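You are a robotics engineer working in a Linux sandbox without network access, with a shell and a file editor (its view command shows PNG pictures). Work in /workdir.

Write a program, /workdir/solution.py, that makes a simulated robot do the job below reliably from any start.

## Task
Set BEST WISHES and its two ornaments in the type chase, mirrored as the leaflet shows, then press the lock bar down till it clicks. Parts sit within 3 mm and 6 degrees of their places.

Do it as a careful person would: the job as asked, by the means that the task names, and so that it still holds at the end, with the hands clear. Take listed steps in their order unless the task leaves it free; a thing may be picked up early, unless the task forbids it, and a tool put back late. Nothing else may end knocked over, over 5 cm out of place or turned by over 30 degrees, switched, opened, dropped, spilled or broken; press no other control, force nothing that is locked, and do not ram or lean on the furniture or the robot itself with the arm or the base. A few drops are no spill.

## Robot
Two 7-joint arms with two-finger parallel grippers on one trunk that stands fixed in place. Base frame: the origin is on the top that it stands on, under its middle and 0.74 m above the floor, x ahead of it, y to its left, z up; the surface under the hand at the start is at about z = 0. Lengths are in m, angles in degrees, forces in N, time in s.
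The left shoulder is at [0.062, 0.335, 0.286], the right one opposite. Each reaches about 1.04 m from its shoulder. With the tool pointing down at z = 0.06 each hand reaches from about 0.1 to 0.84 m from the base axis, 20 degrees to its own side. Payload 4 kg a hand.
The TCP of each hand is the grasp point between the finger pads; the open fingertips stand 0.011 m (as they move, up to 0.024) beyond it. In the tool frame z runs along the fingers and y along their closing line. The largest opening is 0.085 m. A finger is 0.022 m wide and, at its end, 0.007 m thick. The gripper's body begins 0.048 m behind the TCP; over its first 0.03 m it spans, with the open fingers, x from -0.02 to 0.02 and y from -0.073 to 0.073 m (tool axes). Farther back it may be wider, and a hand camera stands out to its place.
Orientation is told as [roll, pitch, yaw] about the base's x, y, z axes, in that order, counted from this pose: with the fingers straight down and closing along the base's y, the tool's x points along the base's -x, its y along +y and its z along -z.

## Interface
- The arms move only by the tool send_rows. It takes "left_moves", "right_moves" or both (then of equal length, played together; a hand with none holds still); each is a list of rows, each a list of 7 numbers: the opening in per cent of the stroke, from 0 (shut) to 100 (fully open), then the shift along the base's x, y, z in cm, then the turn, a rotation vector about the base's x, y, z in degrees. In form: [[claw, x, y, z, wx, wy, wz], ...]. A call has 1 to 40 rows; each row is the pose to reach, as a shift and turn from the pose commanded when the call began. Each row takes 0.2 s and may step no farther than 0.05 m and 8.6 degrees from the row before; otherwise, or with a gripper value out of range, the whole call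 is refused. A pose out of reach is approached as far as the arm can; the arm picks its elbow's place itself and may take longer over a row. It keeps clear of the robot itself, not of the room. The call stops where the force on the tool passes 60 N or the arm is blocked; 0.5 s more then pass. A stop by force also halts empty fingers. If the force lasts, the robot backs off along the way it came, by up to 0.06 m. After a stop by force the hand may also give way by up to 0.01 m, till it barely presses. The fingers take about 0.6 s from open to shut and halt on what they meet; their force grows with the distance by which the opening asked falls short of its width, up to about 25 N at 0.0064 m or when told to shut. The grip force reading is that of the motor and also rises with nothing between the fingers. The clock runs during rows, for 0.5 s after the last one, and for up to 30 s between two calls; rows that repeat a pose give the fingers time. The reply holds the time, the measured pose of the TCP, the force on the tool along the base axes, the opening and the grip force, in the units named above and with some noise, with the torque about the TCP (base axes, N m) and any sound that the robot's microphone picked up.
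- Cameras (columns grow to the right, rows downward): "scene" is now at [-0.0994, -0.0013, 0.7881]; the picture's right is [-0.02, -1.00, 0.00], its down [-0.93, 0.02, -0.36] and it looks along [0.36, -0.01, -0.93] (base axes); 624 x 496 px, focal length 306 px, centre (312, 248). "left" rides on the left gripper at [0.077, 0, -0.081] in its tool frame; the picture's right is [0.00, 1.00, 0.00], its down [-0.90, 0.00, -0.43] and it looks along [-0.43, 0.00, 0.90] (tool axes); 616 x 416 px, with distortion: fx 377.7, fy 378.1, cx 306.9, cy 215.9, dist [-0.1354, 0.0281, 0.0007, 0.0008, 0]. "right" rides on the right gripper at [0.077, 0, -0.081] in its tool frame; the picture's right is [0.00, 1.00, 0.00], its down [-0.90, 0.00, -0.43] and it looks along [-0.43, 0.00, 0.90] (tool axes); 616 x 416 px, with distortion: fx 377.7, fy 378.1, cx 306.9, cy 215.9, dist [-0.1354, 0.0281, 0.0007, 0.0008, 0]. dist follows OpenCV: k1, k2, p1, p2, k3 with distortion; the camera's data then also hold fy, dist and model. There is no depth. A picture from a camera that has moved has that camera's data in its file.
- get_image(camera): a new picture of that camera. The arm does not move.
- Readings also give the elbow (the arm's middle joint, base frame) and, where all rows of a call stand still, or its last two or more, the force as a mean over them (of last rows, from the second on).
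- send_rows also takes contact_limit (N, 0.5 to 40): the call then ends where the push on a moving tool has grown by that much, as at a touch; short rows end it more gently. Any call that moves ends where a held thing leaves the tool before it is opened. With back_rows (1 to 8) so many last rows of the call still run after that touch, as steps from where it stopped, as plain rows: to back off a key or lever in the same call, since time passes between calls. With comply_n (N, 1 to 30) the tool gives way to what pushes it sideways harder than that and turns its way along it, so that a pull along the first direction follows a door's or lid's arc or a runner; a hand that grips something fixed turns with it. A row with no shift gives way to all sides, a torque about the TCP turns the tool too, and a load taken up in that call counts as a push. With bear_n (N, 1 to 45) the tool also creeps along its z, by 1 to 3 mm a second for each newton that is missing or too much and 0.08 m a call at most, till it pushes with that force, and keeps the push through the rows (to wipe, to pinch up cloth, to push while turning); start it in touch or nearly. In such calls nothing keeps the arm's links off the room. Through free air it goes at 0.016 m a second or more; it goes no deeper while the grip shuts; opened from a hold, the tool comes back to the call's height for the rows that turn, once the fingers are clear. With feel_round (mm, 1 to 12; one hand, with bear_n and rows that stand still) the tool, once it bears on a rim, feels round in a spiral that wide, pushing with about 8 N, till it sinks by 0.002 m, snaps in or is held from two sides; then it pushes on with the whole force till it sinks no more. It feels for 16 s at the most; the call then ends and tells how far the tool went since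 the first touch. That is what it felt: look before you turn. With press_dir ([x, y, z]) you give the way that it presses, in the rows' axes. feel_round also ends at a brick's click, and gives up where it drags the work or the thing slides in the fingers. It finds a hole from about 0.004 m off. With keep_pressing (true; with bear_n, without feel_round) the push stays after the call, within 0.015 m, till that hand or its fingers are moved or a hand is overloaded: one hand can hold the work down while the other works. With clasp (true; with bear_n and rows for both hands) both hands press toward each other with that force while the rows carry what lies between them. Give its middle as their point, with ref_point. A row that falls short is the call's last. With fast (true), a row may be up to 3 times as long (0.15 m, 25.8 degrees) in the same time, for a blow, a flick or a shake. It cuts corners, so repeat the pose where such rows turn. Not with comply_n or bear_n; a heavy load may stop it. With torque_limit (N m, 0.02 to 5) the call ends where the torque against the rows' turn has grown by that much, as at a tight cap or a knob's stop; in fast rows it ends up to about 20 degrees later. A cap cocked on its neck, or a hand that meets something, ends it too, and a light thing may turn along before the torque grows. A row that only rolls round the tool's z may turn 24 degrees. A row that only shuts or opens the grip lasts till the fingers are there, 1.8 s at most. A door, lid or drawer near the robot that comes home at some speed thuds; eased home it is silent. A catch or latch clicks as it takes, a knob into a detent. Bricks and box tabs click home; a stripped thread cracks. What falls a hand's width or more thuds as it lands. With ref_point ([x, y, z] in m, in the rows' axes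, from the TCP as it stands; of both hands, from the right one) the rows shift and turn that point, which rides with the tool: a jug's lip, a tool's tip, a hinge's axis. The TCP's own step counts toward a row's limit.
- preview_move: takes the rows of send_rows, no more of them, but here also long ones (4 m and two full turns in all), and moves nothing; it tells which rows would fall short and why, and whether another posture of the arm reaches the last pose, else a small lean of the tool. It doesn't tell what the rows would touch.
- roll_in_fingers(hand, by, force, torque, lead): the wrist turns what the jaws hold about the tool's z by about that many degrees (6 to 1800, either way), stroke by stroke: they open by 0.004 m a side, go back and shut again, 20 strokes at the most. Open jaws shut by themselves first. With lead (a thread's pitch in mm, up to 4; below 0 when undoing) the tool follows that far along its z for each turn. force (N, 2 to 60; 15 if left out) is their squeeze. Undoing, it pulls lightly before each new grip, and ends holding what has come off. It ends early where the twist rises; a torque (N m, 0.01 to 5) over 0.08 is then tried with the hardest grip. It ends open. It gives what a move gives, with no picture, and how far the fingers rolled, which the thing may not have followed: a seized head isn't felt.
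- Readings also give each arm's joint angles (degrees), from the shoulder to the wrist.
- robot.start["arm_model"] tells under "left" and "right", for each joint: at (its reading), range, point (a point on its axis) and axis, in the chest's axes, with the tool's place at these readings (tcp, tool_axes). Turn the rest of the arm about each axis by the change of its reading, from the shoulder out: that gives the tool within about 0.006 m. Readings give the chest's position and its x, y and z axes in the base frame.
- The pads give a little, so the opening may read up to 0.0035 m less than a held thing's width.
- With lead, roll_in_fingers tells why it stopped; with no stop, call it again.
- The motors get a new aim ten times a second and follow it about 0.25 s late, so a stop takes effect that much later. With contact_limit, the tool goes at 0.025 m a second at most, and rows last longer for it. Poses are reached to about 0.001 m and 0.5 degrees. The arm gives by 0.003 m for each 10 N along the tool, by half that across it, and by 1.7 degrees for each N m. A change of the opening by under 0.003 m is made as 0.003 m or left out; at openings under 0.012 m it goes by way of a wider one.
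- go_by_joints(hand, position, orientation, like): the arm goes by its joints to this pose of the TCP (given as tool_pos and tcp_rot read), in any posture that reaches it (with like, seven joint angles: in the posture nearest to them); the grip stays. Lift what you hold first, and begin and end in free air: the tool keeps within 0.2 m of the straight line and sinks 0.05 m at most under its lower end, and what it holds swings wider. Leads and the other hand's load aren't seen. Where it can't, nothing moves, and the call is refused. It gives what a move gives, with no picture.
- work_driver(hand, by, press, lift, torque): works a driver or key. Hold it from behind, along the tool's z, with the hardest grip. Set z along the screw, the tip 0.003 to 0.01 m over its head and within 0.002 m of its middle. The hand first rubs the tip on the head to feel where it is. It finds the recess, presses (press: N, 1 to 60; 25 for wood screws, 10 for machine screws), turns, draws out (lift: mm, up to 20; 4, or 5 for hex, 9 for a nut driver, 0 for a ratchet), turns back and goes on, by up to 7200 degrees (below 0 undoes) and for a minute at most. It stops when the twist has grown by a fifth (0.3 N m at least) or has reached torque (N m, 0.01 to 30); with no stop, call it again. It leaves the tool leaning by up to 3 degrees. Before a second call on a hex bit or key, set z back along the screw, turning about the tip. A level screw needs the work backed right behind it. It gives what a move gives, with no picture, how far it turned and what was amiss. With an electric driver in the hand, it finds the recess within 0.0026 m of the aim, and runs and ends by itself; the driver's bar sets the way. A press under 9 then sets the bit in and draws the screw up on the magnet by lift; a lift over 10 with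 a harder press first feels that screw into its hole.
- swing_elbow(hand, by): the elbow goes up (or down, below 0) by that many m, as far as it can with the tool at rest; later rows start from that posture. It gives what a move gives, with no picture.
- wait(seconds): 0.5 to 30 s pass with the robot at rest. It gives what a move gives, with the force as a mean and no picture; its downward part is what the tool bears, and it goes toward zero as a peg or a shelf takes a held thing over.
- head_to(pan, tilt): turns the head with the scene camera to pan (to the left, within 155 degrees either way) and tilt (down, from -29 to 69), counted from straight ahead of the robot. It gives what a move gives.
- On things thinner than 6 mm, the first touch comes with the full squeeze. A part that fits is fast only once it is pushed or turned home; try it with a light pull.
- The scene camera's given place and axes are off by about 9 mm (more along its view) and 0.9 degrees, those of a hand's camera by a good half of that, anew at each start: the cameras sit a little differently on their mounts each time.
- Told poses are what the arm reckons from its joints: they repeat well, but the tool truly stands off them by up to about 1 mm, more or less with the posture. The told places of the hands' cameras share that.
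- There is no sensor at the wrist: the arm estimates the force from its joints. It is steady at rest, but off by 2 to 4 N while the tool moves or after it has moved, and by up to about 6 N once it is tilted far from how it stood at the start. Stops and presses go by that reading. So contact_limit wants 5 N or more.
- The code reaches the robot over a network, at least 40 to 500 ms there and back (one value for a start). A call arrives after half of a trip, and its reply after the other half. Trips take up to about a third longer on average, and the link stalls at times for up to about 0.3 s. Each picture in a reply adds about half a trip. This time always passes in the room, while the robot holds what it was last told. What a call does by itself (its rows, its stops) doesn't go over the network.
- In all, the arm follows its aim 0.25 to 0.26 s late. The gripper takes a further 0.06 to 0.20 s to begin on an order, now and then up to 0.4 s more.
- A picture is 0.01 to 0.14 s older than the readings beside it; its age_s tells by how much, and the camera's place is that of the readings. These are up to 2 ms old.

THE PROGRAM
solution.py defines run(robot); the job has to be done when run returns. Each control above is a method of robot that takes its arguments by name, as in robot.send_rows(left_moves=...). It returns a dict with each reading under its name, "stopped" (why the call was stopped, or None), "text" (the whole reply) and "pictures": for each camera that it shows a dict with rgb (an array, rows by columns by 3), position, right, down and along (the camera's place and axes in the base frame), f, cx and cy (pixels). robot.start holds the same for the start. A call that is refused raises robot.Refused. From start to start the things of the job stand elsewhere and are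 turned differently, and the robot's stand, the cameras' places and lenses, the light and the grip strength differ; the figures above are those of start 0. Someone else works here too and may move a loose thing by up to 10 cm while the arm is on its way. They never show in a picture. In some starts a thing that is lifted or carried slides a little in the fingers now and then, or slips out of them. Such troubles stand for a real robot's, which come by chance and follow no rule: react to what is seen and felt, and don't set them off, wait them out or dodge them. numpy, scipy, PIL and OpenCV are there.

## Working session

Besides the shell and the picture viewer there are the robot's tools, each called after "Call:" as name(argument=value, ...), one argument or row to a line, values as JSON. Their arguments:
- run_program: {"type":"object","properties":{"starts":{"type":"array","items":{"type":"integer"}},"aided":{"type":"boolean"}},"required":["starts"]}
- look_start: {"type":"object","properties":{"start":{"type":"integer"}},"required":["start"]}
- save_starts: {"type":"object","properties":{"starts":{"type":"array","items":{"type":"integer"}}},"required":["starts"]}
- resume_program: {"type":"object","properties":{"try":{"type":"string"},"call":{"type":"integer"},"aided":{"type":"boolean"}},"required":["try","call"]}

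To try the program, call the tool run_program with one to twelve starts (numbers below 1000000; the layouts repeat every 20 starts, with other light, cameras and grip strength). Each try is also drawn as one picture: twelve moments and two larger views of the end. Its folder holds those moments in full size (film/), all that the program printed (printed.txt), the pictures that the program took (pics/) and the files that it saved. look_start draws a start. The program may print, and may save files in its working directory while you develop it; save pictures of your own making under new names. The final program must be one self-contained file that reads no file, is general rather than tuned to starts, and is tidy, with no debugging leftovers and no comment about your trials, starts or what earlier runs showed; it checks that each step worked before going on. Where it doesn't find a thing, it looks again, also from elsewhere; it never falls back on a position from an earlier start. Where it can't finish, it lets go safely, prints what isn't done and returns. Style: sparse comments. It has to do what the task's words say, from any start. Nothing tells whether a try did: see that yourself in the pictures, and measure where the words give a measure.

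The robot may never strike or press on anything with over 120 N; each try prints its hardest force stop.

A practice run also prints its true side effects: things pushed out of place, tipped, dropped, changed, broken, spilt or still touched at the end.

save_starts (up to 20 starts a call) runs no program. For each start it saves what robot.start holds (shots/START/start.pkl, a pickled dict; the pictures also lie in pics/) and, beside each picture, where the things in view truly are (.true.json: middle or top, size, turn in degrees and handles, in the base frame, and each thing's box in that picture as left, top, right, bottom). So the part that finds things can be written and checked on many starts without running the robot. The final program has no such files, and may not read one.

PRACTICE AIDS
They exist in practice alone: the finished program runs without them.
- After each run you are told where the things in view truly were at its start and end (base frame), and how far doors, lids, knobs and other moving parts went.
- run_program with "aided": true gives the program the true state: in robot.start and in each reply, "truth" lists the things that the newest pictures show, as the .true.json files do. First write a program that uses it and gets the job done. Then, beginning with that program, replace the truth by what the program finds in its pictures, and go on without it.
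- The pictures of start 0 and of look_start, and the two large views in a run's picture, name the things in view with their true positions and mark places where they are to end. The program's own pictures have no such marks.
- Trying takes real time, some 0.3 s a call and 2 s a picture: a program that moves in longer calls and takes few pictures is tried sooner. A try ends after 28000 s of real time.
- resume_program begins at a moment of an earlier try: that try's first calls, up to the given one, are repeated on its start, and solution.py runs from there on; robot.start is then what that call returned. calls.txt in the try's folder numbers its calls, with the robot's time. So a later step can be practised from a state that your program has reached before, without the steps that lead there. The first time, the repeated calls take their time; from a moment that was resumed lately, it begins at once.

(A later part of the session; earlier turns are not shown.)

Call:
run_program(
  starts=[4820,4821,4822,4823,4824,4825,4826,4827,4828,4829],
)

```text
start 4820: the program ran to its end; ended at 471 s after 278 calls; force stops 0; side effects: none; picture: runs/020_start4820/film.png
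truly, at the start (base frame, m): type chase middle [0.217, 0.145, 0.01], turned -98.0 degrees; heart ornament block middle [0.275, -0.125, 0.016], turned -90.0 degrees; letter t block middle [0.205, 0.357, 0.016], turned -90.0 degrees; letter s block middle [0.205, -0.23, 0.016], turned -90.0 degrees; letter e block middle [0.275, 0.303, 0.016], turned -90.0 degrees; letter b block middle [0.205, 0.411, 0.016], turned -90.0 degrees; daisy ornament block middle [0.275, -0.18, 0.016], turned -90.0 degrees; letter s block middle [0.275, 0.357, 0.016], turned -90.0 degrees; letter e block middle [0.275, -0.23, 0.016], turned -90.0 degrees; letter h block middle [0.205, -0.125, 0.016], turned -90.0 degrees; letter s block middle [0.275, 0.411, 0.016], turned -90.0 degrees; letter i block middle [0.205, 0.303, 0.016], turned -90.0 degrees; letter w block middle [0.205, -0.18, 0.016], turned -90.0 degrees; lock bar middle [0.24, -0.274, 0.02], turned -90.0 degrees; type leaflet middle [0.515, 0.066, 0.133], turned -99.0 degrees; linen tub middle [0.35, -0.47, 0.035], turned -90.0 degrees
truly, at the end (base frame, m): type chase middle [0.217, 0.145, 0.01], turned -98.0 degrees; heart ornament block middle [0.249, 0.201, 0.022], turned -98.0 degrees; letter t block middle [0.246, 0.181, 0.022], turned -98.0 degrees; letter s block middle [0.243, 0.163, 0.022], turned -98.0 degrees; letter e block middle [0.241, 0.145, 0.022], turned -98.0 degrees; letter b block middle [0.237, 0.126, 0.022], turned -98.0 degrees; daisy ornament block middle [0.235, 0.104, 0.022], turned -98.0 degrees; letter s block middle [0.203, 0.209, 0.022], turned -98.0 degrees; letter e block middle [0.2, 0.191, 0.022], turned -98.0 degrees; letter h block middle [0.198, 0.171, 0.022], turned -98.0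 degrees; letter s block middle [0.195, 0.151, 0.022], turned -98.0 degrees; letter i block middle [0.192, 0.135, 0.022], turned -98.0 degrees; letter w block middle [0.19, 0.114, 0.022], turned -98.0 degrees; lock bar middle [0.209, 0.084, 0.026], turned -98.0 degrees
The forme is set and the bar has clicked.

start 4821: the program ran to its end; ended at 434 s after 280 calls; force stops 0; side effects: none; picture: runs/020_start4821/film.png
truly, at the start (base frame, m): type chase middle [0.27, 0.102, 0.01], turned -102.0 degrees; heart ornament block middle [0.325, -0.175, 0.016], turned -90.0 degrees; letter t block middle [0.255, 0.307, 0.016], turned -90.0 degrees; letter s block middle [0.255, -0.28, 0.016], turned -90.0 degrees; letter e block middle [0.325, 0.253, 0.016], turned -90.0 degrees; letter b block middle [0.255, 0.361, 0.016], turned -90.0 degrees; daisy ornament block middle [0.325, -0.23, 0.016], turned -90.0 degrees; letter s block middle [0.325, 0.307, 0.016], turned -90.0 degrees; letter e block middle [0.325, -0.28, 0.016], turned -90.0 degrees; letter h block middle [0.255, -0.175, 0.016], turned -90.0 degrees; letter s block middle [0.325, 0.361, 0.016], turned -90.0 degrees; letter i block middle [0.255, 0.253, 0.016], turned -90.0 degrees; letter w block middle [0.255, -0.23, 0.016], turned -90.0 degrees; lock bar middle [0.29, -0.324, 0.02], turned -90.0 degrees; type leaflet middle [0.533, 0.0, 0.133], turned -81.0 degrees; linen tub middle [0.4, -0.52, 0.035], turned -90.0 degrees
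truly, at the end (base frame, m): type chase middle [0.27, 0.102, 0.01], turned -102.0 degrees; heart ornament block middle [0.305, 0.156, 0.022], turned -102.0 degrees; letter t block middle [0.301, 0.137, 0.022], turned -102.0 degrees; letter s block middle [0.297, 0.118, 0.022], turned -102.0 degrees; letter e block middle [0.293, 0.101, 0.022], turned -102.0 degrees; letter b block middle [0.289, 0.082, 0.022], turned -102.0 degrees; daisy ornament block middle [0.285, 0.061, 0.022], turned -102.0 degrees; letter s block middle [0.261, 0.167, 0.022], turned -102.0 degrees; letter e block middle [0.257, 0.149, 0.022], turned -102.0 degrees; letter h block middle [0.253, 0.13, 0.022], turned -102.0 degrees; letter s block middle [0.249, 0.11, 0.022], turned -102.0 degrees; letter i block middle [0.245, 0.094, 0.022], turned -102.0 degrees; letter w block middle [0.241, 0.074, 0.022], turned -102.0 degrees; lock bar middle [0.257, 0.042, 0.026], turned -102.0 degrees
The forme is set and the bar has clicked.

start 4822: the program ran to its end; ended at 510 s after 301 calls; force stops 0; side effects: none; picture: runs/020_start4822/film.png
truly, at the start (base frame, m): type chase middle [0.233, 0.049, 0.01], turned -104.0 degrees; heart ornament block middle [0.275, -0.225, 0.016], turned -90.0 degrees; letter t block middle [0.205, 0.257, 0.016], turned -90.0 degrees; letter s block middle [0.205, -0.33, 0.016], turned -90.0 degrees; letter e block middle [0.275, 0.203, 0.016], turned -90.0 degrees; letter b block middle [0.205, 0.311, 0.016], turned -90.0 degrees; daisy ornament block middle [0.275, -0.28, 0.016], turned -90.0 degrees; letter s block middle [0.275, 0.257, 0.016], turned -90.0 degrees; letter e block middle [0.275, -0.33, 0.016], turned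 -90.0 degrees; letter h block middle [0.205, -0.225, 0.016], turned -90.0 degrees; letter s block middle [0.275, 0.311, 0.016], turned -90.0 degrees; letter i block middle [0.205, 0.203, 0.016], turned -90.0 degrees; letter w block middle [0.205, -0.28, 0.016], turned -90.0 degrees; lock bar middle [0.24, -0.374, 0.02], turned -90.0 degrees; type leaflet middle [0.496, -0.027, 0.133], turned -85.0 degrees; linen tub middle [0.35, -0.57, 0.035], turned -90.0 degrees
truly, at the end (base frame, m): type chase middle [0.233, 0.049, 0.01], turned -104.0 degrees; heart ornament block middle [0.27, 0.102, 0.022], turned -104.0 degrees; letter t block middle [0.266, 0.083, 0.022], turned -104.0 degrees; letter s block middle [0.261, 0.064, 0.022], turned -104.0 degrees; letter e block middle [0.257, 0.047, 0.022], turned -104.0 degrees; letter b block middle [0.252, 0.028, 0.022], turned -104.0 degrees; daisy ornament block middle [0.246, 0.007, 0.022], turned -105.0 degrees; letter s block middle [0.227, 0.115, 0.022], turned -104.0 degrees; letter e block middle [0.222, 0.097, 0.022], turned -104.0 degrees; letter h block middle [0.217, 0.078, 0.022], turned -104.0 degrees; letter s block middle [0.212, 0.058, 0.022], turned -104.0 degrees; letter i block middle [0.208, 0.042, 0.022], turned -104.0 degrees; letter w block middle [0.203, 0.022, 0.022], turned -104.0 degrees; lock bar middle [0.218, -0.01, 0.026], turned -105.0 degrees
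The forme is set and the bar has clicked.

start 4823: the program ran to its end; ended at 438 s after 294 calls; force stops 0; side effects: none; picture: runs/020_start4823/film.png
truly, at the start (base frame, m): type chase middle [0.233, 0.084, 0.01], turned -62.0 degrees; heart ornament block middle [0.275, -0.175, 0.016], turned -90.0 degrees; letter t block middle [0.205, 0.307, 0.016], turned -90.0 degrees; letter s block middle [0.205, -0.28, 0.016], turned -90.0 degrees; letter e block middle [0.275, 0.253, 0.016], turned -90.0 degrees; letter b block middle [0.205, 0.361, 0.016], turned -90.0 degrees; daisy ornament block middle [0.275, -0.23, 0.016], turned -90.0 degrees; letter s block middle [0.275, 0.307, 0.016], turned -90.0 degrees; letter e block middle [0.275, -0.28, 0.016], turned -90.0 degrees; letter h block middle [0.205, -0.175, 0.016], turned -90.0 degrees; letter s block middle [0.275, 0.361, 0.016], turned -90.0 degrees; letter i block middle [0.205, 0.253, 0.016], turned -90.0 degrees; letter w block middle [0.205, -0.23, 0.016], turned -90.0 degrees; lock bar middle [0.24, -0.324, 0.02], turned -90.0 degrees; type leaflet middle [0.505, 0.005, 0.133], turned -90.0 degrees; linen tub middle [0.35, -0.52, 0.035], turned -90.0 degrees
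truly, at the end (base frame, m): type chase middle [0.233, 0.084, 0.01], turned -62.0 degrees; heart ornament block middle [0.225, 0.148, 0.022], turned -62.0 degrees; letter t block middle [0.234, 0.13, 0.022], turned -62.0 degrees; letter s block middle [0.243, 0.114, 0.022], turned -62.0 degrees; letter e block middle [0.252, 0.098, 0.022], turned -62.0 degrees; letter b block middle [0.261, 0.081, 0.022], turned -62.0 degrees; daisy ornament block middle [0.271, 0.062, 0.022], turned -62.0 degrees; letter s block middle [0.184, 0.127, 0.022], turned -62.0 degrees; letter e block middle [0.192, 0.111, 0.022], turned -62.0 degrees; letter h block middle [0.201, 0.094, 0.022], turned -62.0 degrees; letter s block middle [0.211, 0.076, 0.022], turned -62.0 degrees; letter i block middle [0.219, 0.062, 0.022], turned -62.0 degrees; letter w block middle [0.228, 0.043, 0.022], turned -62.0 degrees; lock bar middle [0.261, 0.03, 0.026], turned -62.0 degrees
The forme is set and the bar has clicked.

start 4824: the program ran to its end; ended at 522 s after 278 calls; force stops 0; side effects: none; picture: runs/020_start4824/film.png
truly, at the start (base frame, m): type chase middle [0.255, 0.099, 0.01], turned -86.0 degrees; heart ornament block middle [0.319, -0.174, 0.016], turned -88.0 degrees; letter t block middle [0.255, 0.307, 0.016], turned -90.0 degrees; letter s block middle [0.252, -0.281, 0.016], turned -88.0 degrees; letter e block middle [0.325, 0.253, 0.016], turned -90.0 degrees; letter b block middle [0.255, 0.361, 0.016], turned -90.0 degrees; daisy ornament block middle [0.321, -0.229, 0.016], turned -88.0 degrees; letter s block middle [0.325, 0.307, 0.016], turned -90.0 degrees; letter e block middle [0.322, -0.279, 0.016], turned -88.0 degrees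; letter h block middle [0.249, -0.177, 0.016], turned -88.0 degrees; letter s block middle [0.325, 0.361, 0.016], turned -90.0 degrees; letter i block middle [0.255, 0.253, 0.016], turned -90.0 degrees; letter w block middle [0.251, -0.232, 0.016], turned -88.0 degrees; lock bar middle [0.289, -0.324, 0.02], turned -88.0 degrees; type leaflet middle [0.57, 0.0, 0.133], turned -89.0 degrees; cream napkin middle [0.363, -0.531, 0.028], its own corners [[0.467, -0.483, 0.015], [0.466, -0.555, 0.005], [0.266, -0.599, 0.049], [0.332, -0.457, 0.005]], 28% lying open
truly, at the end (base frame, m): type chase middle [0.255, 0.099, 0.01], turned -86.0 degrees; heart ornament block middle [0.273, 0.161, 0.022], turned -86.0 degrees; letter t block middle [0.275, 0.141, 0.022], turned -86.0 degrees; letter s block middle [0.277, 0.122, 0.022], turned -86.0 degrees; letter e block middle [0.278, 0.104, 0.022], turned -86.0 degrees; letter b block middle [0.279, 0.085, 0.022], turned -86.0 degrees; daisy ornament block middle [0.28, 0.063, 0.022], turned -86.0 degrees; letter s block middle [0.228, 0.159, 0.022], turned -86.0 degrees; letter e block middle [0.229, 0.14, 0.022], turned -86.0 degrees; letter h block middle [0.23, 0.121, 0.022], turned -86.0 degrees; letter s block middle [0.231, 0.1, 0.022], turned -86.0 degrees; letter i block middle [0.233, 0.084, 0.022], turned -86.0 degrees; letter w block middle [0.235, 0.063, 0.022], turned -86.0 degrees; lock bar middle [0.259, 0.038, 0.026], turned -86.0 degrees
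The forme is set and the bar has clicked.

start 4825: the program ran to its end; ended at 509 s after 279 calls; force stops 0; side effects: none; picture: runs/020_start4825/film.png
truly, at the start (base frame, m): type chase middle [0.226, 0.163, 0.01], turned -90.0 degrees; heart ornament block middle [0.275, -0.125, 0.016], turned -90.0 degrees; letter t block middle [0.205, 0.357, 0.016], turned -90.0 degrees; letter s block middle [0.205, -0.23, 0.016], turned -90.0 degrees; letter e block middle [0.275, 0.303, 0.016], turned -90.0 degrees; letter b block middle [0.205, 0.411, 0.016], turned -90.0 degrees; daisy ornament block middle [0.275, -0.18, 0.016], turned -90.0 degrees; letter s block middle [0.275, 0.357, 0.016], turned -90.0 degrees; letter e block middle [0.275, -0.23, 0.016], turned -90.0 degrees; letter h block middle [0.205, -0.125, 0.016], turned -90.0 degrees; letter s block middle [0.275, 0.411, 0.016], turned -90.0 degrees; letter i block middle [0.205, 0.303, 0.016], turned -90.0 degrees; letter w block middle [0.205, -0.18, 0.016], turned -90.0 degrees; lock bar middle [0.24, -0.274, 0.02], turned -90.0 degrees; type leaflet middle [0.521, 0.067, 0.133], turned -83.0 degrees; linen tub middle [0.35, -0.47, 0.035], turned -90.0 degrees
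truly, at the end (base frame, m): type chase middle [0.226, 0.163, 0.01], turned -90.0 degrees; heart ornament block middle [0.249, 0.223, 0.022], turned -90.0 degrees; letter t block middle [0.249, 0.203, 0.022], turned -90.0 degrees; letter s block middle [0.249, 0.184, 0.022], turned -90.0 degrees; letter e block middle [0.249, 0.166, 0.022], turned -90.0 degrees; letter b block middle [0.248, 0.147, 0.022], turned -90.0 degrees; daisy ornament block middle [0.248, 0.125, 0.022], turned -90.0 degrees; letter s block middle [0.203, 0.224, 0.022], turned -90.0 degrees; letter e block middle [0.203, 0.206, 0.022], turned -90.0 degrees; letter h block middle [0.203, 0.186, 0.022], turned -90.0 degrees; letter s block middle [0.203, 0.166, 0.022], turned -90.0 degrees; letter i block middle [0.202, 0.15, 0.022], turned -90.0 degrees; letter w block middle [0.202, 0.129, 0.022], turned -90.0 degrees; lock bar middle [0.225, 0.101, 0.026], turned -91.0 degrees
The forme is set and the bar has clicked.

start 4826: the program ran to its end; ended at 478 s after 296 calls; force stops 0; side effects: none; picture: runs/020_start4826/film.png
truly, at the start (base frame, m): type chase middle [0.293, 0.094, 0.01], turned -82.0 degrees; heart ornament block middle [0.325, -0.175, 0.016], turned -90.0 degrees; letter t block middle [0.255, 0.307, 0.016], turned -90.0 degrees; letter s block middle [0.255, -0.28, 0.016], turned -90.0 degrees; letter e block middle [0.325, 0.253, 0.016], turned -90.0 degrees; letter b block middle [0.255, 0.361, 0.016], turned -90.0 degrees; daisy ornament block middle [0.325, -0.23, 0.016], turned -90.0 degrees; letter s block middle [0.325, 0.307, 0.016], turned -90.0 degrees; letter e block middle [0.325, -0.28, 0.016], turned -90.0 degrees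; letter h block middle [0.255, -0.175, 0.016], turned -90.0 degrees; letter s block middle [0.325, 0.361, 0.016], turned -90.0 degrees; letter i block middle [0.255, 0.253, 0.016], turned -90.0 degrees; letter w block middle [0.255, -0.23, 0.016], turned -90.0 degrees; lock bar middle [0.29, -0.324, 0.02], turned -90.0 degrees; type leaflet middle [0.534, 0.016, 0.133], turned -93.0 degrees; linen tub middle [0.4, -0.52, 0.035], turned -90.0 degrees
truly, at the end (base frame, m): type chase middle [0.293, 0.094, 0.01], turned -82.0 degrees; heart ornament block middle [0.308, 0.157, 0.022], turned -82.0 degrees; letter t block middle [0.31, 0.137, 0.022], turned -82.0 degrees; letter s block middle [0.313, 0.119, 0.022], turned -82.0 degrees; letter e block middle [0.316, 0.101, 0.022], turned -82.0 degrees; letter b block middle [0.318, 0.082, 0.022], turned -82.0 degrees; daisy ornament block middle [0.321, 0.061, 0.022], turned -82.0 degrees; letter s block middle [0.262, 0.152, 0.022], turned -82.0 degrees; letter e block middle [0.265, 0.134, 0.022], turned -82.0 degrees; letter h block middle [0.267, 0.114, 0.022], turned -82.0 degrees; letter s block middle [0.27, 0.094, 0.022], turned -82.0 degrees; letter i block middle [0.272, 0.078, 0.022], turned -82.0 degrees; letter w block middle [0.275, 0.057, 0.022], turned -82.0 degrees; lock bar middle [0.302, 0.034, 0.026], turned -82.0 degrees
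The forme is set and the bar has clicked.

start 4827: the program ran to its end; ended at 413 s after 285 calls; force stops 0; side effects: none; picture: runs/020_start4827/film.png
truly, at the start (base frame, m): type chase middle [0.242, 0.158, 0.01], turned -97.0 degrees; heart ornament block middle [0.275, -0.125, 0.016], turned -90.0 degrees; letter t block middle [0.205, 0.357, 0.016], turned -90.0 degrees; letter s block middle [0.205, -0.23, 0.016], turned -90.0 degrees; letter e block middle [0.275, 0.303, 0.016], turned -90.0 degrees; letter b block middle [0.205, 0.411, 0.016], turned -90.0 degrees; daisy ornament block middle [0.275, -0.18, 0.016], turned -90.0 degrees; letter s block middle [0.275, 0.357, 0.016], turned -90.0 degrees; letter e block middle [0.275, -0.23, 0.016], turned -90.0 degrees; letter h block middle [0.205, -0.125, 0.016], turned -90.0 degrees; letter s block middle [0.275, 0.411, 0.016], turned -90.0 degrees; letter i block middle [0.205, 0.303, 0.016], turned -90.0 degrees; letter w block middle [0.205, -0.18, 0.016], turned -90.0 degrees; lock bar middle [0.24, -0.274, 0.02], turned -90.0 degrees; type leaflet middle [0.49, 0.074, 0.133], turned -86.0 degrees; linen tub middle [0.35, -0.47, 0.035], turned -90.0 degrees
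truly, at the end (base frame, m): type chase middle [0.242, 0.158, 0.01], turned -97.0 degrees; heart ornament block middle [0.272, 0.215, 0.022], turned -97.0 degrees; letter t block middle [0.27, 0.195, 0.022], turned -97.0 degrees; letter s block middle [0.268, 0.176, 0.022], turned -97.0 degrees; letter e block middle [0.265, 0.158, 0.022], turned -97.0 degrees; letter b block middle [0.263, 0.139, 0.022], turned -97.0 degrees; daisy ornament block middle [0.26, 0.118, 0.022], turned -97.0 degrees; letter s block middle [0.227, 0.221, 0.022], turned -97.0 degrees; letter e block middle [0.224, 0.203, 0.022], turned -97.0 degrees; letter h block middle [0.222, 0.184, 0.022], turned -97.0 degrees; letter s block middle [0.219, 0.163, 0.022], turned -97.0 degrees; letter i block middle [0.218, 0.147, 0.022], turned -97.0 degrees; letter w block middle [0.216, 0.126, 0.022], turned -97.0 degrees; lock bar middle [0.235, 0.097, 0.026], turned -97.0 degrees
The forme is set and the bar has clicked.

start 4828: the program ran to its end; ended at 403 s after 283 calls; force stops 0; side effects: none; picture: runs/020_start4828/film.png
truly, at the start (base frame, m): type chase middle [0.205, 0.155, 0.01], turned -98.0 degrees; heart ornament block middle [0.275, -0.125, 0.016], turned -90.0 degrees; letter t block middle [0.206, 0.356, 0.016], turned -93.0 degrees; letter s block middle [0.205, -0.23, 0.016], turned -90.0 degrees; letter e block middle [0.274, 0.299, 0.016], turned -93.0 degrees; letter b block middle [0.209, 0.41, 0.016], turned -93.0 degrees; daisy ornament block middle [0.275, -0.18, 0.016], turned -90.0 degrees; letter s block middle [0.276, 0.353, 0.016], turned -93.0 degrees; letter e block middle [0.275, -0.23, 0.016], turned -90.0 degrees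; letter h block middle [0.205, -0.125, 0.016], turned -90.0 degrees; letter s block middle [0.279, 0.407, 0.016], turned -93.0 degrees; letter i block middle [0.204, 0.303, 0.016], turned -93.0 degrees; letter w block middle [0.205, -0.18, 0.016], turned -90.0 degrees; lock bar middle [0.24, -0.274, 0.02], turned -90.0 degrees; type leaflet middle [0.501, 0.041, 0.133], turned -90.0 degrees; linen tub middle [0.35, -0.47, 0.035], turned -90.0 degrees
truly, at the end (base frame, m): type chase middle [0.205, 0.155, 0.01], turned -98.0 degrees; heart ornament block middle [0.236, 0.211, 0.022], turned -98.0 degrees; letter t block middle [0.233, 0.191, 0.022], turned -98.0 degrees; letter s block middle [0.231, 0.173, 0.022], turned -98.0 degrees; letter e block middle [0.229, 0.155, 0.022], turned -98.0 degrees; letter b block middle [0.226, 0.136, 0.022], turned -98.0 degrees; daisy ornament block middle [0.223, 0.115, 0.022], turned -98.0 degrees; letter s block middle [0.191, 0.219, 0.022], turned -98.0 degrees; letter e block middle [0.188, 0.201, 0.022], turned -98.0 degrees; letter h block middle [0.186, 0.181, 0.022], turned -98.0 degrees; letter s block middle [0.183, 0.161, 0.022], turned -98.0 degrees; letter i block middle [0.181, 0.145, 0.022], turned -98.0 degrees; letter w block middle [0.178, 0.124, 0.022], turned -98.0 degrees; lock bar middle [0.197, 0.094, 0.026], turned -98.0 degrees
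The forme is set and the bar has clicked.

start 4829: the program ran to its end; ended at 400 s after 287 calls; force stops 0; side effects: none; picture: runs/020_start4829/film.png
truly, at the start (base frame, m): type chase middle [0.205, 0.151, 0.01], turned -72.0 degrees; heart ornament block middle [0.275, -0.125, 0.016], turned -90.0 degrees; letter t block middle [0.205, 0.357, 0.016], turned -90.0 degrees; letter s block middle [0.205, -0.23, 0.016], turned -90.0 degrees; letter e block middle [0.275, 0.303, 0.016], turned -90.0 degrees; letter b block middle [0.205, 0.411, 0.016], turned -90.0 degrees; daisy ornament block middle [0.275, -0.18, 0.016], turned -90.0 degrees; letter s block middle [0.275, 0.357, 0.016], turned -90.0 degrees; letter e block middle [0.275, -0.23, 0.016], turned -90.0 degrees; letter h block middle [0.205, -0.125, 0.016], turned -90.0 degrees; letter s block middle [0.275, 0.411, 0.016], turned -90.0 degrees; letter i block middle [0.205, 0.303, 0.016], turned -90.0 degrees; letter w block middle [0.205, -0.18, 0.016], turned -90.0 degrees; lock bar middle [0.24, -0.274, 0.02], turned -90.0 degrees; type leaflet middle [0.493, 0.057, 0.133], turned -89.0 degrees; linen tub middle [0.35, -0.47, 0.035], turned -90.0 degrees
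truly, at the end (base frame, m): type chase middle [0.205, 0.151, 0.01], turned -72.0 degrees; heart ornament block middle [0.208, 0.215, 0.022], turned -72.0 degrees; letter t block middle [0.215, 0.196, 0.022], turned -72.0 degrees; letter s block middle [0.221, 0.179, 0.022], turned -72.0 degrees; letter e block middle [0.226, 0.161, 0.022], turned -72.0 degrees; letter b block middle [0.232, 0.143, 0.022], turned -72.0 degrees; daisy ornament block middle [0.239, 0.123, 0.022], turned -72.0 degrees; letter s block middle [0.164, 0.202, 0.022], turned -72.0 degrees; letter e block middle [0.17, 0.185, 0.022], turned -72.0 degrees; letter h block middle [0.176, 0.166, 0.022], turned -72.0 degrees; letter s block middle [0.183, 0.147, 0.022], turned -72.0 degrees; letter i block middle [0.188, 0.131, 0.022], turned -72.0 degrees; letter w block middle [0.194, 0.112, 0.022], turned -72.0 degrees; lock bar middle [0.225, 0.093, 0.026], turned -72.0 degrees
The forme is set and the bar has clicked.
```

```bash
cd /workdir; head -c 700 runs/020_start4822/calls.txt; echo; for d in runs/020_start*; do cmp -s $d/solution.py solution.py && s=same; echo $d $s snap:$(grep -c snap $d/calls.txt) left:$(grep -c "left the tool" $d/calls.txt) thud:$(grep -c thud $d/calls.txt); done; grep -c "left the tool" runs/018_start105/calls.txt
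```

```text
1 2.1 s send_rows
2 5.5 s go_by_joints
3 7.3 s send_rows
4 19.4 s go_by_joints
5 19.7 s get_image
6 24.3 s go_by_joints
7 25.9 s send_rows
8 26.2 s get_image
9 28.4 s send_rows
10 28.8 s get_image
11 30.9 s send_rows
12 31.2 s get_image
13 35.0 s send_rows
14 35.3 s get_image
15 37.4 s send_rows
16 37.7 s get_image
17 40.7 s send_rows
18 40.9 s get_image
19 42.6 s send_rows
20 42.9 s get_image
21 44.8 s send_rows
22 45.1 s get_image
23 48.0 s send_rows
24 48.3 s get_image
25 51.4 s send_rows
26 51.7 s get_image
27 54.1 s send_rows
28 56.2 s go_by_joints
29 60.4 s go_by_joints
30 64.3 s go_by_joints
31 66.3 s send_rows
32 66.6 s get_image
33 68.9 s send_rows
34 69.2 s get_image
35 71.3 s send
runs/020_start4820 same snap:0 left:0 thud:0
runs/020_start4821 same snap:0 left:0 thud:0
runs/020_start4822 same snap:0 left:0 thud:0
runs/020_start4823 same snap:0 left:0 thud:0
runs/020_start4824 same snap:0 left:0 thud:0
runs/020_start4825 same snap:0 left:0 thud:0
runs/020_start4826 same snap:0 left:0 thud:0
runs/020_start4827 same snap:0 left:0 thud:0
runs/020_start4828 same snap:0 left:0 thud:0
runs/020_start4829 same snap:0 left:0 thud:0
0
```

Call:
run_program(
  starts=[73530,73531,73532,73533,73534,73535,73536,73537,73538,73539],
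)

```text
start 73530: the program ran to its end; ended at 813 s after 404 calls; force stops 0; side effects: none; picture: runs/021_start73530/film.png
truly, at the start (base frame, m): type chase middle [0.224, 0.145, 0.01], turned -101.0 degrees; heart ornament block middle [0.275, -0.125, 0.016], turned -90.0 degrees; letter t block middle [0.202, 0.352, 0.016], turned -87.0 degrees; letter s block middle [0.205, -0.23, 0.016], turned -90.0 degrees; letter e block middle [0.275, 0.302, 0.016], turned -87.0 degrees; letter b block middle [0.199, 0.406, 0.016], turned -87.0 degrees; daisy ornament block middle [0.275, -0.18, 0.016], turned -90.0 degrees; letter s block middle [0.272, 0.356, 0.016], turned -87.0 degrees; letter e block middle [0.275, -0.23, 0.016], turned -90.0 degrees; letter h block middle [0.205, -0.125, 0.016], turned -90.0 degrees; letter s block middle [0.269, 0.41, 0.016], turned -87.0 degrees; letter i block middle [0.205, 0.298, 0.016], turned -87.0 degrees; letter w block middle [0.205, -0.18, 0.016], turned -90.0 degrees; lock bar middle [0.24, -0.274, 0.02], turned -90.0 degrees; type leaflet middle [0.491, 0.047, 0.133], turned -83.0 degrees; linen tub middle [0.35, -0.47, 0.035], turned -90.0 degrees
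truly, at the end (base frame, m): type chase middle [0.126, 0.167, 0.01], turned -99.0 degrees; heart ornament block middle [0.158, 0.223, 0.022], turned -99.0 degrees; letter t block middle [0.155, 0.203, 0.022], turned -99.0 degrees; letter s block middle [0.152, 0.185, 0.022], turned -99.0 degrees; letter e block middle [0.149, 0.167, 0.022], turned -99.0 degrees; letter b block middle [0.147, 0.148, 0.022], turned -99.0 degrees; daisy ornament block middle [0.143, 0.126, 0.022], turned -99.0 degrees; letter s block middle [0.28, 0.042, 0.012], turned -105.0 degrees; letter e block middle [0.275, -0.23, 0.016], turned -90.0 degrees; letter h block middle [0.205, -0.125, 0.016], turned -90.0 degrees; letter s block middle [0.269, 0.41, 0.016], turned -87.0 degrees; letter i block middle [0.205, 0.298, 0.016], turned -87.0 degrees; letter w block middle [0.205, -0.18, 0.016], turned -90.0 degrees; lock bar middle [0.24, -0.274, 0.02], turned -90.0 degrees
Stopped: S could not be set. Not done: S, E, H, S, I, W, bar.

start 73531: the program ran to its end; ended at 387 s after 279 calls; force stops 0; side effects: none; picture: runs/021_start73531/film.png
truly, at the start (base frame, m): type chase middle [0.268, 0.09, 0.01], turned -82.0 degrees; heart ornament block middle [0.325, -0.175, 0.016], turned -90.0 degrees; letter t block middle [0.255, 0.307, 0.016], turned -90.0 degrees; letter s block middle [0.255, -0.28, 0.016], turned -90.0 degrees; letter e block middle [0.325, 0.253, 0.016], turned -90.0 degrees; letter b block middle [0.255, 0.361, 0.016], turned -90.0 degrees; daisy ornament block middle [0.325, -0.23, 0.016], turned -90.0 degrees; letter s block middle [0.325, 0.307, 0.016], turned -90.0 degrees; letter e block middle [0.325, -0.28, 0.016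], turned -90.0 degrees; letter h block middle [0.255, -0.175, 0.016], turned -90.0 degrees; letter s block middle [0.325, 0.361, 0.016], turned -90.0 degrees; letter i block middle [0.255, 0.253, 0.016], turned -90.0 degrees; letter w block middle [0.255, -0.23, 0.016], turned -90.0 degrees; lock bar middle [0.29, -0.324, 0.02], turned -90.0 degrees; type leaflet middle [0.551, -0.006, 0.133], turned -98.0 degrees; cream napkin middle [0.363, -0.531, 0.028], its own corners [[0.467, -0.483, 0.015], [0.466, -0.555, 0.005], [0.266, -0.599, 0.049], [0.332, -0.457, 0.005]], 28% lying open
truly, at the end (base frame, m): type chase middle [0.268, 0.09, 0.01], turned -82.0 degrees; heart ornament block middle [0.282, 0.153, 0.022], turned -82.0 degrees; letter t block middle [0.285, 0.133, 0.022], turned -82.0 degrees; letter s block middle [0.288, 0.115, 0.022], turned -82.0 degrees; letter e block middle [0.291, 0.097, 0.022], turned -82.0 degrees; letter b block middle [0.293, 0.078, 0.022], turned -82.0 degrees; daisy ornament block middle [0.297, 0.056, 0.022], turned -82.0 degrees; letter s block middle [0.237, 0.148, 0.022], turned -82.0 degrees; letter e block middle [0.24, 0.13, 0.022], turned -82.0 degrees; letter h block middle [0.242, 0.11, 0.022], turned -82.0 degrees; letter s block middle [0.245, 0.09, 0.022], turned -82.0 degrees; letter i block middle [0.247, 0.074, 0.022], turned -82.0 degrees; letter w block middle [0.251, 0.053, 0.022], turned -82.0 degrees; lock bar middle [0.277, 0.03, 0.026], turned -82.0 degrees
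The forme is set and the bar has clicked.

start 73532: the program ran to its end; ended at 404 s after 291 calls; force stops 0; side effects: none; picture: runs/021_start73532/film.png
truly, at the start (base frame, m): type chase middle [0.237, 0.151, 0.01], turned -97.0 degrees; heart ornament block middle [0.272, -0.123, 0.016], turned -87.0 degrees; letter t block middle [0.205, 0.357, 0.016], turned -90.0 degrees; letter s block middle [0.208, -0.231, 0.016], turned -87.0 degrees; letter e block middle [0.275, 0.303, 0.016], turned -90.0 degrees; letter b block middle [0.205, 0.411, 0.016], turned -90.0 degrees; daisy ornament block middle [0.275, -0.177, 0.016], turned -87.0 degrees; letter s block middle [0.275, 0.357, 0.016], turned -90.0 degrees; letter e block middle [0.278, -0.227, 0.016], turned -87.0 degrees; letter h block middle [0.202, -0.126, 0.016], turned -87.0 degrees; letter s block middle [0.275, 0.411, 0.016], turned -90.0 degrees; letter i block middle [0.205, 0.303, 0.016], turned -90.0 degrees; letter w block middle [0.205, -0.181, 0.016], turned -87.0 degrees; lock bar middle [0.246, -0.273, 0.02], turned -87.0 degrees; type leaflet middle [0.505, 0.048, 0.133], turned -75.0 degrees; green type tray middle [0.241, -0.194, 0.006], turned -87.0 degrees
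truly, at the end (base frame, m): type chase middle [0.237, 0.151, 0.01], turned -97.0 degrees; heart ornament block middle [0.267, 0.208, 0.022], turned -97.0 degrees; letter t block middle [0.265, 0.188, 0.022], turned -97.0 degrees; letter s block middle [0.263, 0.17, 0.022], turned -97.0 degrees; letter e block middle [0.261, 0.152, 0.022], turned -97.0 degrees; letter b block middle [0.258, 0.133, 0.022], turned -97.0 degrees; daisy ornament block middle [0.256, 0.111, 0.022], turned -97.0 degrees; letter s block middle [0.221, 0.215, 0.022], turned -96.0 degrees; letter e block middle [0.219, 0.197, 0.022], turned -96.0 degrees; letter h block middle [0.218, 0.177, 0.022], turned -96.0 degrees; letter s block middle [0.215, 0.157, 0.022], turned -96.0 degrees; letter i block middle [0.213, 0.141, 0.022], turned -96.0 degrees; letter w block middle [0.211, 0.12, 0.022], turned -96.0 degrees; lock bar middle [0.23, 0.09, 0.026], turned -97.0 degrees
The forme is set and the bar has clicked.

start 73533: the program ran to its end; ended at 479 s after 294 calls; force stops 0; side effects: none; picture: runs/021_start73533/film.png
truly, at the start (base frame, m): type chase middle [0.212, 0.103, 0.01], turned -86.0 degrees; heart ornament block middle [0.27, -0.178, 0.016], turned -90.0 degrees; letter t block middle [0.202, 0.302, 0.016], turned -92.0 degrees; letter s block middle [0.201, -0.284, 0.016], turned -90.0 degrees; letter e block middle [0.271, 0.246, 0.016], turned -92.0 degrees; letter b block middle [0.204, 0.356, 0.016], turned -92.0 degrees; daisy ornament block middle [0.271, -0.233, 0.016], turned -90.0 degrees; letter s block middle [0.272, 0.3, 0.016], turned -92.0 degrees; letter e block middle [0.271, -0.283, 0.016], turned -90.0 degrees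; letter h block middle [0.2, -0.179, 0.016], turned -90.0 degrees; letter s block middle [0.274, 0.354, 0.016], turned -92.0 degrees; letter i block middle [0.201, 0.248, 0.016], turned -92.0 degrees; letter w block middle [0.201, -0.234, 0.016], turned -90.0 degrees; lock bar middle [0.237, -0.328, 0.02], turned -90.0 degrees; cream napkin middle [0.313, -0.531, 0.028], its own corners [[0.417, -0.483, 0.015], [0.416, -0.555, 0.005], [0.216, -0.599, 0.049], [0.282, -0.457, 0.005]], 28% lying open; linen tub middle [0.35, -0.52, 0.035], turned -90.0 degrees
truly, at the end (base frame, m): type chase middle [0.212, 0.103, 0.01], turned -86.0 degrees; heart ornament block middle [0.231, 0.164, 0.022], turned -86.0 degrees; letter t block middle [0.232, 0.144, 0.022], turned -86.0 degrees; letter s block middle [0.233, 0.126, 0.022], turned -86.0 degrees; letter e block middle [0.234, 0.107, 0.022], turned -86.0 degrees; letter b block middle [0.235, 0.088, 0.022], turned -86.0 degrees; daisy ornament block middle [0.237, 0.067, 0.022], turned -87.0 degrees; letter s block middle [0.185, 0.162, 0.022], turned -86.0 degrees; letter e block middle [0.186, 0.144, 0.022], turned -86.0 degrees; letter h block middle [0.187, 0.124, 0.022], turned -86.0 degrees; letter s block middle [0.189, 0.104, 0.022], turned -86.0 degrees; letter i block middle [0.19, 0.088, 0.022], turned -86.0 degrees; letter w block middle [0.191, 0.067, 0.022], turned -86.0 degrees; lock bar middle [0.216, 0.041, 0.026], turned -86.0 degrees
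The forme is set and the bar has clicked.

start 73534: the program ran to its end; ended at 477 s after 278 calls; force stops 0; side effects: none; picture: runs/021_start73534/film.png
truly, at the start (base frame, m): type chase middle [0.227, 0.138, 0.01], turned -95.0 degrees; heart ornament block middle [0.275, -0.125, 0.016], turned -90.0 degrees; letter t block middle [0.205, 0.357, 0.016], turned -90.0 degrees; letter s block middle [0.205, -0.23, 0.016], turned -90.0 degrees; letter e block middle [0.275, 0.303, 0.016], turned -90.0 degrees; letter b block middle [0.205, 0.411, 0.016], turned -90.0 degrees; daisy ornament block middle [0.275, -0.18, 0.016], turned -90.0 degrees; letter s block middle [0.275, 0.357, 0.016], turned -90.0 degrees; letter e block middle [0.275, -0.23, 0.016], turned -90.0 degrees; letter h block middle [0.205, -0.125, 0.016], turned -90.0 degrees; letter s block middle [0.275, 0.411, 0.016], turned -90.0 degrees; letter i block middle [0.205, 0.303, 0.016], turned -90.0 degrees; letter w block middle [0.205, -0.18, 0.016], turned -90.0 degrees; lock bar middle [0.24, -0.274, 0.02], turned -90.0 degrees; type leaflet middle [0.495, 0.048, 0.133], turned -90.0 degrees; linen tub middle [0.35, -0.47, 0.035], turned -90.0 degrees
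truly, at the end (base frame, m): type chase middle [0.227, 0.138, 0.01], turned -95.0 degrees; heart ornament block middle [0.256, 0.196, 0.022], turned -95.0 degrees; letter t block middle [0.254, 0.176, 0.022], turned -95.0 degrees; letter s block middle [0.252, 0.158, 0.022], turned -95.0 degrees; letter e block middle [0.25, 0.139, 0.022], turned -95.0 degrees; letter b block middle [0.249, 0.12, 0.022], turned -95.0 degrees; daisy ornament block middle [0.246, 0.099, 0.022], turned -95.0 degrees; letter s block middle [0.21, 0.202, 0.022], turned -95.0 degrees; letter e block middle [0.208, 0.183, 0.022], turned -95.0 degrees; letter h block middle [0.207, 0.164, 0.022], turned -95.0 degrees; letter s block middle [0.205, 0.143, 0.022], turned -95.0 degrees; letter i block middle [0.203, 0.127, 0.022], turned -95.0 degrees; letter w block middle [0.201, 0.106, 0.022], turned -95.0 degrees; lock bar middle [0.222, 0.077, 0.026], turned -95.0 degrees
The forme is set and the bar has clicked.

start 73535: the program ran to its end; ended at 559 s after 316 calls; force stops 0; side effects: none; picture: runs/021_start73535/film.png
truly, at the start (base frame, m): type chase middle [0.22, 0.146, 0.01], turned -98.0 degrees; heart ornament block middle [0.278, -0.129, 0.016], turned -93.0 degrees; letter t block middle [0.205, 0.357, 0.016], turned -90.0 degrees; letter s block middle [0.203, -0.231, 0.016], turned -93.0 degrees; letter e block middle [0.275, 0.303, 0.016], turned -90.0 degrees; letter b block middle [0.205, 0.411, 0.016], turned -90.0 degrees; daisy ornament block middle [0.276, -0.184, 0.016], turned -93.0 degrees; letter s block middle [0.275, 0.357, 0.016], turned -90.0 degrees; letter e block middle [0.273, -0.234, 0.016], turned -93.0 degrees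; letter h block middle [0.209, -0.126, 0.016], turned -93.0 degrees; letter s block middle [0.275, 0.411, 0.016], turned -90.0 degrees; letter i block middle [0.205, 0.303, 0.016], turned -90.0 degrees; letter w block middle [0.206, -0.181, 0.016], turned -93.0 degrees; lock bar middle [0.236, -0.276, 0.02], turned -93.0 degrees; type leaflet middle [0.515, 0.059, 0.133], turned -87.0 degrees; linen tub middle [0.35, -0.47, 0.035], turned -90.0 degrees
truly, at the end (base frame, m): type chase middle [0.22, 0.146, 0.01], turned -98.0 degrees; heart ornament block middle [0.252, 0.202, 0.022], turned -98.0 degrees; letter t block middle [0.249, 0.182, 0.022], turned -98.0 degrees; letter s block middle [0.246, 0.164, 0.022], turned -98.0 degrees; letter e block middle [0.244, 0.146, 0.022], turned -98.0 degrees; letter b block middle [0.241, 0.127, 0.022], turned -98.0 degrees; daisy ornament block middle [0.238, 0.106, 0.022], turned -98.0 degrees; letter s block middle [0.206, 0.21, 0.022], turned -98.0 degrees; letter e block middle [0.204, 0.192, 0.022], turned -98.0 degrees; letter h block middle [0.201, 0.172, 0.022], turned -98.0 degrees; letter s block middle [0.198, 0.152, 0.022], turned -98.0 degrees; letter i block middle [0.196, 0.136, 0.022], turned -98.0 degrees; letter w block middle [0.193, 0.115, 0.022], turned -98.0 degrees; lock bar middle [0.212, 0.085, 0.026], turned -98.0 degrees
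The forme is set and the bar has clicked.

start 73536: the program ran to its end; ended at 426 s after 278 calls; force stops 0; side effects: none; picture: runs/021_start73536/film.png
truly, at the start (base frame, m): type chase middle [0.263, 0.099, 0.01], turned -91.0 degrees; heart ornament block middle [0.33, -0.176, 0.016], turned -91.0 degrees; letter t block middle [0.255, 0.307, 0.016], turned -90.0 degrees; letter s block middle [0.258, -0.279, 0.016], turned -91.0 degrees; letter e block middle [0.325, 0.253, 0.016], turned -90.0 degrees; letter b block middle [0.255, 0.361, 0.016], turned -90.0 degrees; daisy ornament block middle [0.329, -0.231, 0.016], turned -91.0 degrees; letter s block middle [0.325, 0.307, 0.016], turned -90.0 degrees; letter e block middle [0.328, -0.281, 0.016], turned -91.0 degrees; letter h block middle [0.26, -0.174, 0.016], turned -91.0 degrees; letter s block middle [0.325, 0.361, 0.016], turned -90.0 degrees; letter i block middle [0.255, 0.253, 0.016], turned -90.0 degrees; letter w block middle [0.259, -0.229, 0.016], turned -91.0 degrees; lock bar middle [0.291, -0.324, 0.02], turned -91.0 degrees; type leaflet middle [0.553, -0.007, 0.133], turned -102.0 degrees; cream napkin middle [0.363, -0.531, 0.028], its own corners [[0.467, -0.483, 0.015], [0.466, -0.555, 0.005], [0.266, -0.599, 0.049], [0.332, -0.457, 0.005]], 28% lying open
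truly, at the end (base frame, m): type chase middle [0.264, 0.099, 0.01], turned -91.0 degrees; heart ornament block middle [0.288, 0.159, 0.022], turned -91.0 degrees; letter t block middle [0.288, 0.139, 0.022], turned -91.0 degrees; letter s block middle [0.287, 0.12, 0.022], turned -91.0 degrees; letter e block middle [0.287, 0.102, 0.022], turned -91.0 degrees; letter b block middle [0.286, 0.083, 0.022], turned -92.0 degrees; daisy ornament block middle [0.285, 0.061, 0.022], turned -91.0 degrees; letter s block middle [0.242, 0.161, 0.022], turned -91.0 degrees; letter e block middle [0.241, 0.143, 0.022], turned -91.0 degrees; letter h block middle [0.241, 0.123, 0.022], turned -92.0 degrees; letter s block middle [0.241, 0.102, 0.022], turned -92.0 degrees; letter i block middle [0.241, 0.086, 0.022], turned -92.0 degrees; letter w block middle [0.239, 0.065, 0.022], turned -92.0 degrees; lock bar middle [0.262, 0.038, 0.026], turned -91.0 degrees
The forme is set and the bar has clicked.

start 73537: the program ran to its end; ended at 417 s after 279 calls; force stops 0; side effects: none; picture: runs/021_start73537/film.png
truly, at the start (base frame, m): type chase middle [0.242, 0.146, 0.01], turned -94.0 degrees; heart ornament block middle [0.275, -0.125, 0.016], turned -90.0 degrees; letter t block middle [0.205, 0.357, 0.016], turned -90.0 degrees; letter s block middle [0.205, -0.23, 0.016], turned -90.0 degrees; letter e block middle [0.275, 0.303, 0.016], turned -90.0 degrees; letter b block middle [0.205, 0.411, 0.016], turned -90.0 degrees; daisy ornament block middle [0.275, -0.18, 0.016], turned -90.0 degrees; letter s block middle [0.275, 0.357, 0.016], turned -90.0 degrees; letter e block middle [0.275, -0.23, 0.016], turned -90.0 degrees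; letter h block middle [0.205, -0.125, 0.016], turned -90.0 degrees; letter s block middle [0.275, 0.411, 0.016], turned -90.0 degrees; letter i block middle [0.205, 0.303, 0.016], turned -90.0 degrees; letter w block middle [0.205, -0.18, 0.016], turned -90.0 degrees; lock bar middle [0.24, -0.274, 0.02], turned -90.0 degrees; type leaflet middle [0.519, 0.061, 0.133], turned -80.0 degrees; linen tub middle [0.35, -0.47, 0.035], turned -90.0 degrees
truly, at the end (base frame, m): type chase middle [0.242, 0.146, 0.01], turned -94.0 degrees; heart ornament block middle [0.269, 0.204, 0.022], turned -94.0 degrees; letter t block middle [0.268, 0.184, 0.022], turned -94.0 degrees; letter s block middle [0.266, 0.166, 0.022], turned -94.0 degrees; letter e block middle [0.265, 0.147, 0.022], turned -93.0 degrees; letter b block middle [0.263, 0.129, 0.022], turned -93.0 degrees; daisy ornament block middle [0.263, 0.107, 0.022], turned -93.0 degrees; letter s block middle [0.223, 0.209, 0.022], turned -94.0 degrees; letter e block middle [0.221, 0.19, 0.022], turned -94.0 degrees; letter h block middle [0.22, 0.171, 0.022], turned -94.0 degrees; letter s block middle [0.219, 0.15, 0.022], turned -94.0 degrees; letter i block middle [0.218, 0.134, 0.022], turned -94.0 degrees; letter w block middle [0.216, 0.113, 0.022], turned -94.0 degrees; lock bar middle [0.238, 0.085, 0.026], turned -93.0 degrees
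The forme is set and the bar has clicked.

start 73538: the program ran to its end; ended at 387 s after 279 calls; force stops 0; side effects: none; picture: runs/021_start73538/film.png
truly, at the start (base frame, m): type chase middle [0.263, 0.11, 0.01], turned -95.0 degrees; heart ornament block middle [0.325, -0.175, 0.016], turned -90.0 degrees; letter t block middle [0.255, 0.307, 0.016], turned -90.0 degrees; letter s block middle [0.255, -0.28, 0.016], turned -90.0 degrees; letter e block middle [0.325, 0.253, 0.016], turned -90.0 degrees; letter b block middle [0.255, 0.361, 0.016], turned -90.0 degrees; daisy ornament block middle [0.325, -0.23, 0.016], turned -90.0 degrees; letter s block middle [0.325, 0.307, 0.016], turned -90.0 degrees; letter e block middle [0.325, -0.28, 0.016], turned -90.0 degrees; letter h block middle [0.255, -0.175, 0.016], turned -90.0 degrees; letter s block middle [0.325, 0.361, 0.016], turned -90.0 degrees; letter i block middle [0.255, 0.253, 0.016], turned -90.0 degrees; letter w block middle [0.255, -0.23, 0.016], turned -90.0 degrees; lock bar middle [0.29, -0.324, 0.02], turned -90.0 degrees; type leaflet middle [0.532, 0.02, 0.133], turned -101.0 degrees; linen tub middle [0.4, -0.52, 0.035], turned -90.0 degrees
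truly, at the end (base frame, m): type chase middle [0.263, 0.11, 0.01], turned -95.0 degrees; heart ornament block middle [0.292, 0.167, 0.022], turned -96.0 degrees; letter t block middle [0.29, 0.147, 0.022], turned -96.0 degrees; letter s block middle [0.288, 0.129, 0.022], turned -96.0 degrees; letter e block middle [0.286, 0.111, 0.022], turned -96.0 degrees; letter b block middle [0.284, 0.092, 0.022], turned -96.0 degrees; daisy ornament block middle [0.282, 0.07, 0.022], turned -96.0 degrees; letter s block middle [0.245, 0.173, 0.022], turned -95.0 degrees; letter e block middle [0.244, 0.155, 0.022], turned -95.0 degrees; letter h block middle [0.242, 0.135, 0.022], turned -95.0 degrees; letter s block middle [0.24, 0.115, 0.022], turned -95.0 degrees; letter i block middle [0.239, 0.099, 0.022], turned -95.0 degrees; letter w block middle [0.237, 0.078, 0.022], turned -95.0 degrees; lock bar middle [0.257, 0.049, 0.026], turned -95.0 degrees
The forme is set and the bar has clicked.

start 73539: the program ran to its end; ended at 383 s after 279 calls; force stops 0; side effects: none; picture: runs/021_start73539/film.png
truly, at the start (base frame, m): type chase middle [0.297, 0.114, 0.01], turned -87.0 degrees; heart ornament block middle [0.325, -0.175, 0.016], turned -90.0 degrees; letter t block middle [0.255, 0.307, 0.016], turned -90.0 degrees; letter s block middle [0.255, -0.28, 0.016], turned -90.0 degrees; letter e block middle [0.325, 0.253, 0.016], turned -90.0 degrees; letter b block middle [0.255, 0.361, 0.016], turned -90.0 degrees; daisy ornament block middle [0.325, -0.23, 0.016], turned -90.0 degrees; letter s block middle [0.325, 0.307, 0.016], turned -90.0 degrees; letter e block middle [0.325, -0.28, 0.016], turned -90.0 degrees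; letter h block middle [0.255, -0.175, 0.016], turned -90.0 degrees; letter s block middle [0.325, 0.361, 0.016], turned -90.0 degrees; letter i block middle [0.255, 0.253, 0.016], turned -90.0 degrees; letter w block middle [0.255, -0.23, 0.016], turned -90.0 degrees; lock bar middle [0.29, -0.324, 0.02], turned -90.0 degrees; type leaflet middle [0.533, 0.014, 0.133], turned -93.0 degrees; cream napkin middle [0.363, -0.531, 0.028], its own corners [[0.467, -0.483, 0.015], [0.466, -0.555, 0.005], [0.266, -0.599, 0.049], [0.332, -0.457, 0.005]], 28% lying open
truly, at the end (base frame, m): type chase middle [0.297, 0.114, 0.01], turned -87.0 degrees; heart ornament block middle [0.317, 0.175, 0.022], turned -87.0 degrees; letter t block middle [0.318, 0.155, 0.022], turned -87.0 degrees; letter s block middle [0.319, 0.136, 0.022], turned -87.0 degrees; letter e block middle [0.32, 0.118, 0.022], turned -87.0 degrees; letter b block middle [0.32, 0.099, 0.022], turned -87.0 degrees; daisy ornament block middle [0.321, 0.077, 0.022], turned -87.0 degrees; letter s block middle [0.271, 0.174, 0.022], turned -87.0 degrees; letter e block middle [0.272, 0.156, 0.022], turned -87.0 degrees; letter h block middle [0.272, 0.136, 0.022], turned -88.0 degrees; letter s block middle [0.274, 0.116, 0.022], turned -88.0 degrees; letter i block middle [0.275, 0.1, 0.022], turned -88.0 degrees; letter w block middle [0.276, 0.078, 0.022], turned -88.0 degrees; lock bar middle [0.3, 0.053, 0.026], turned -87.0 degrees
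The forme is set and the bar has clicked.
```

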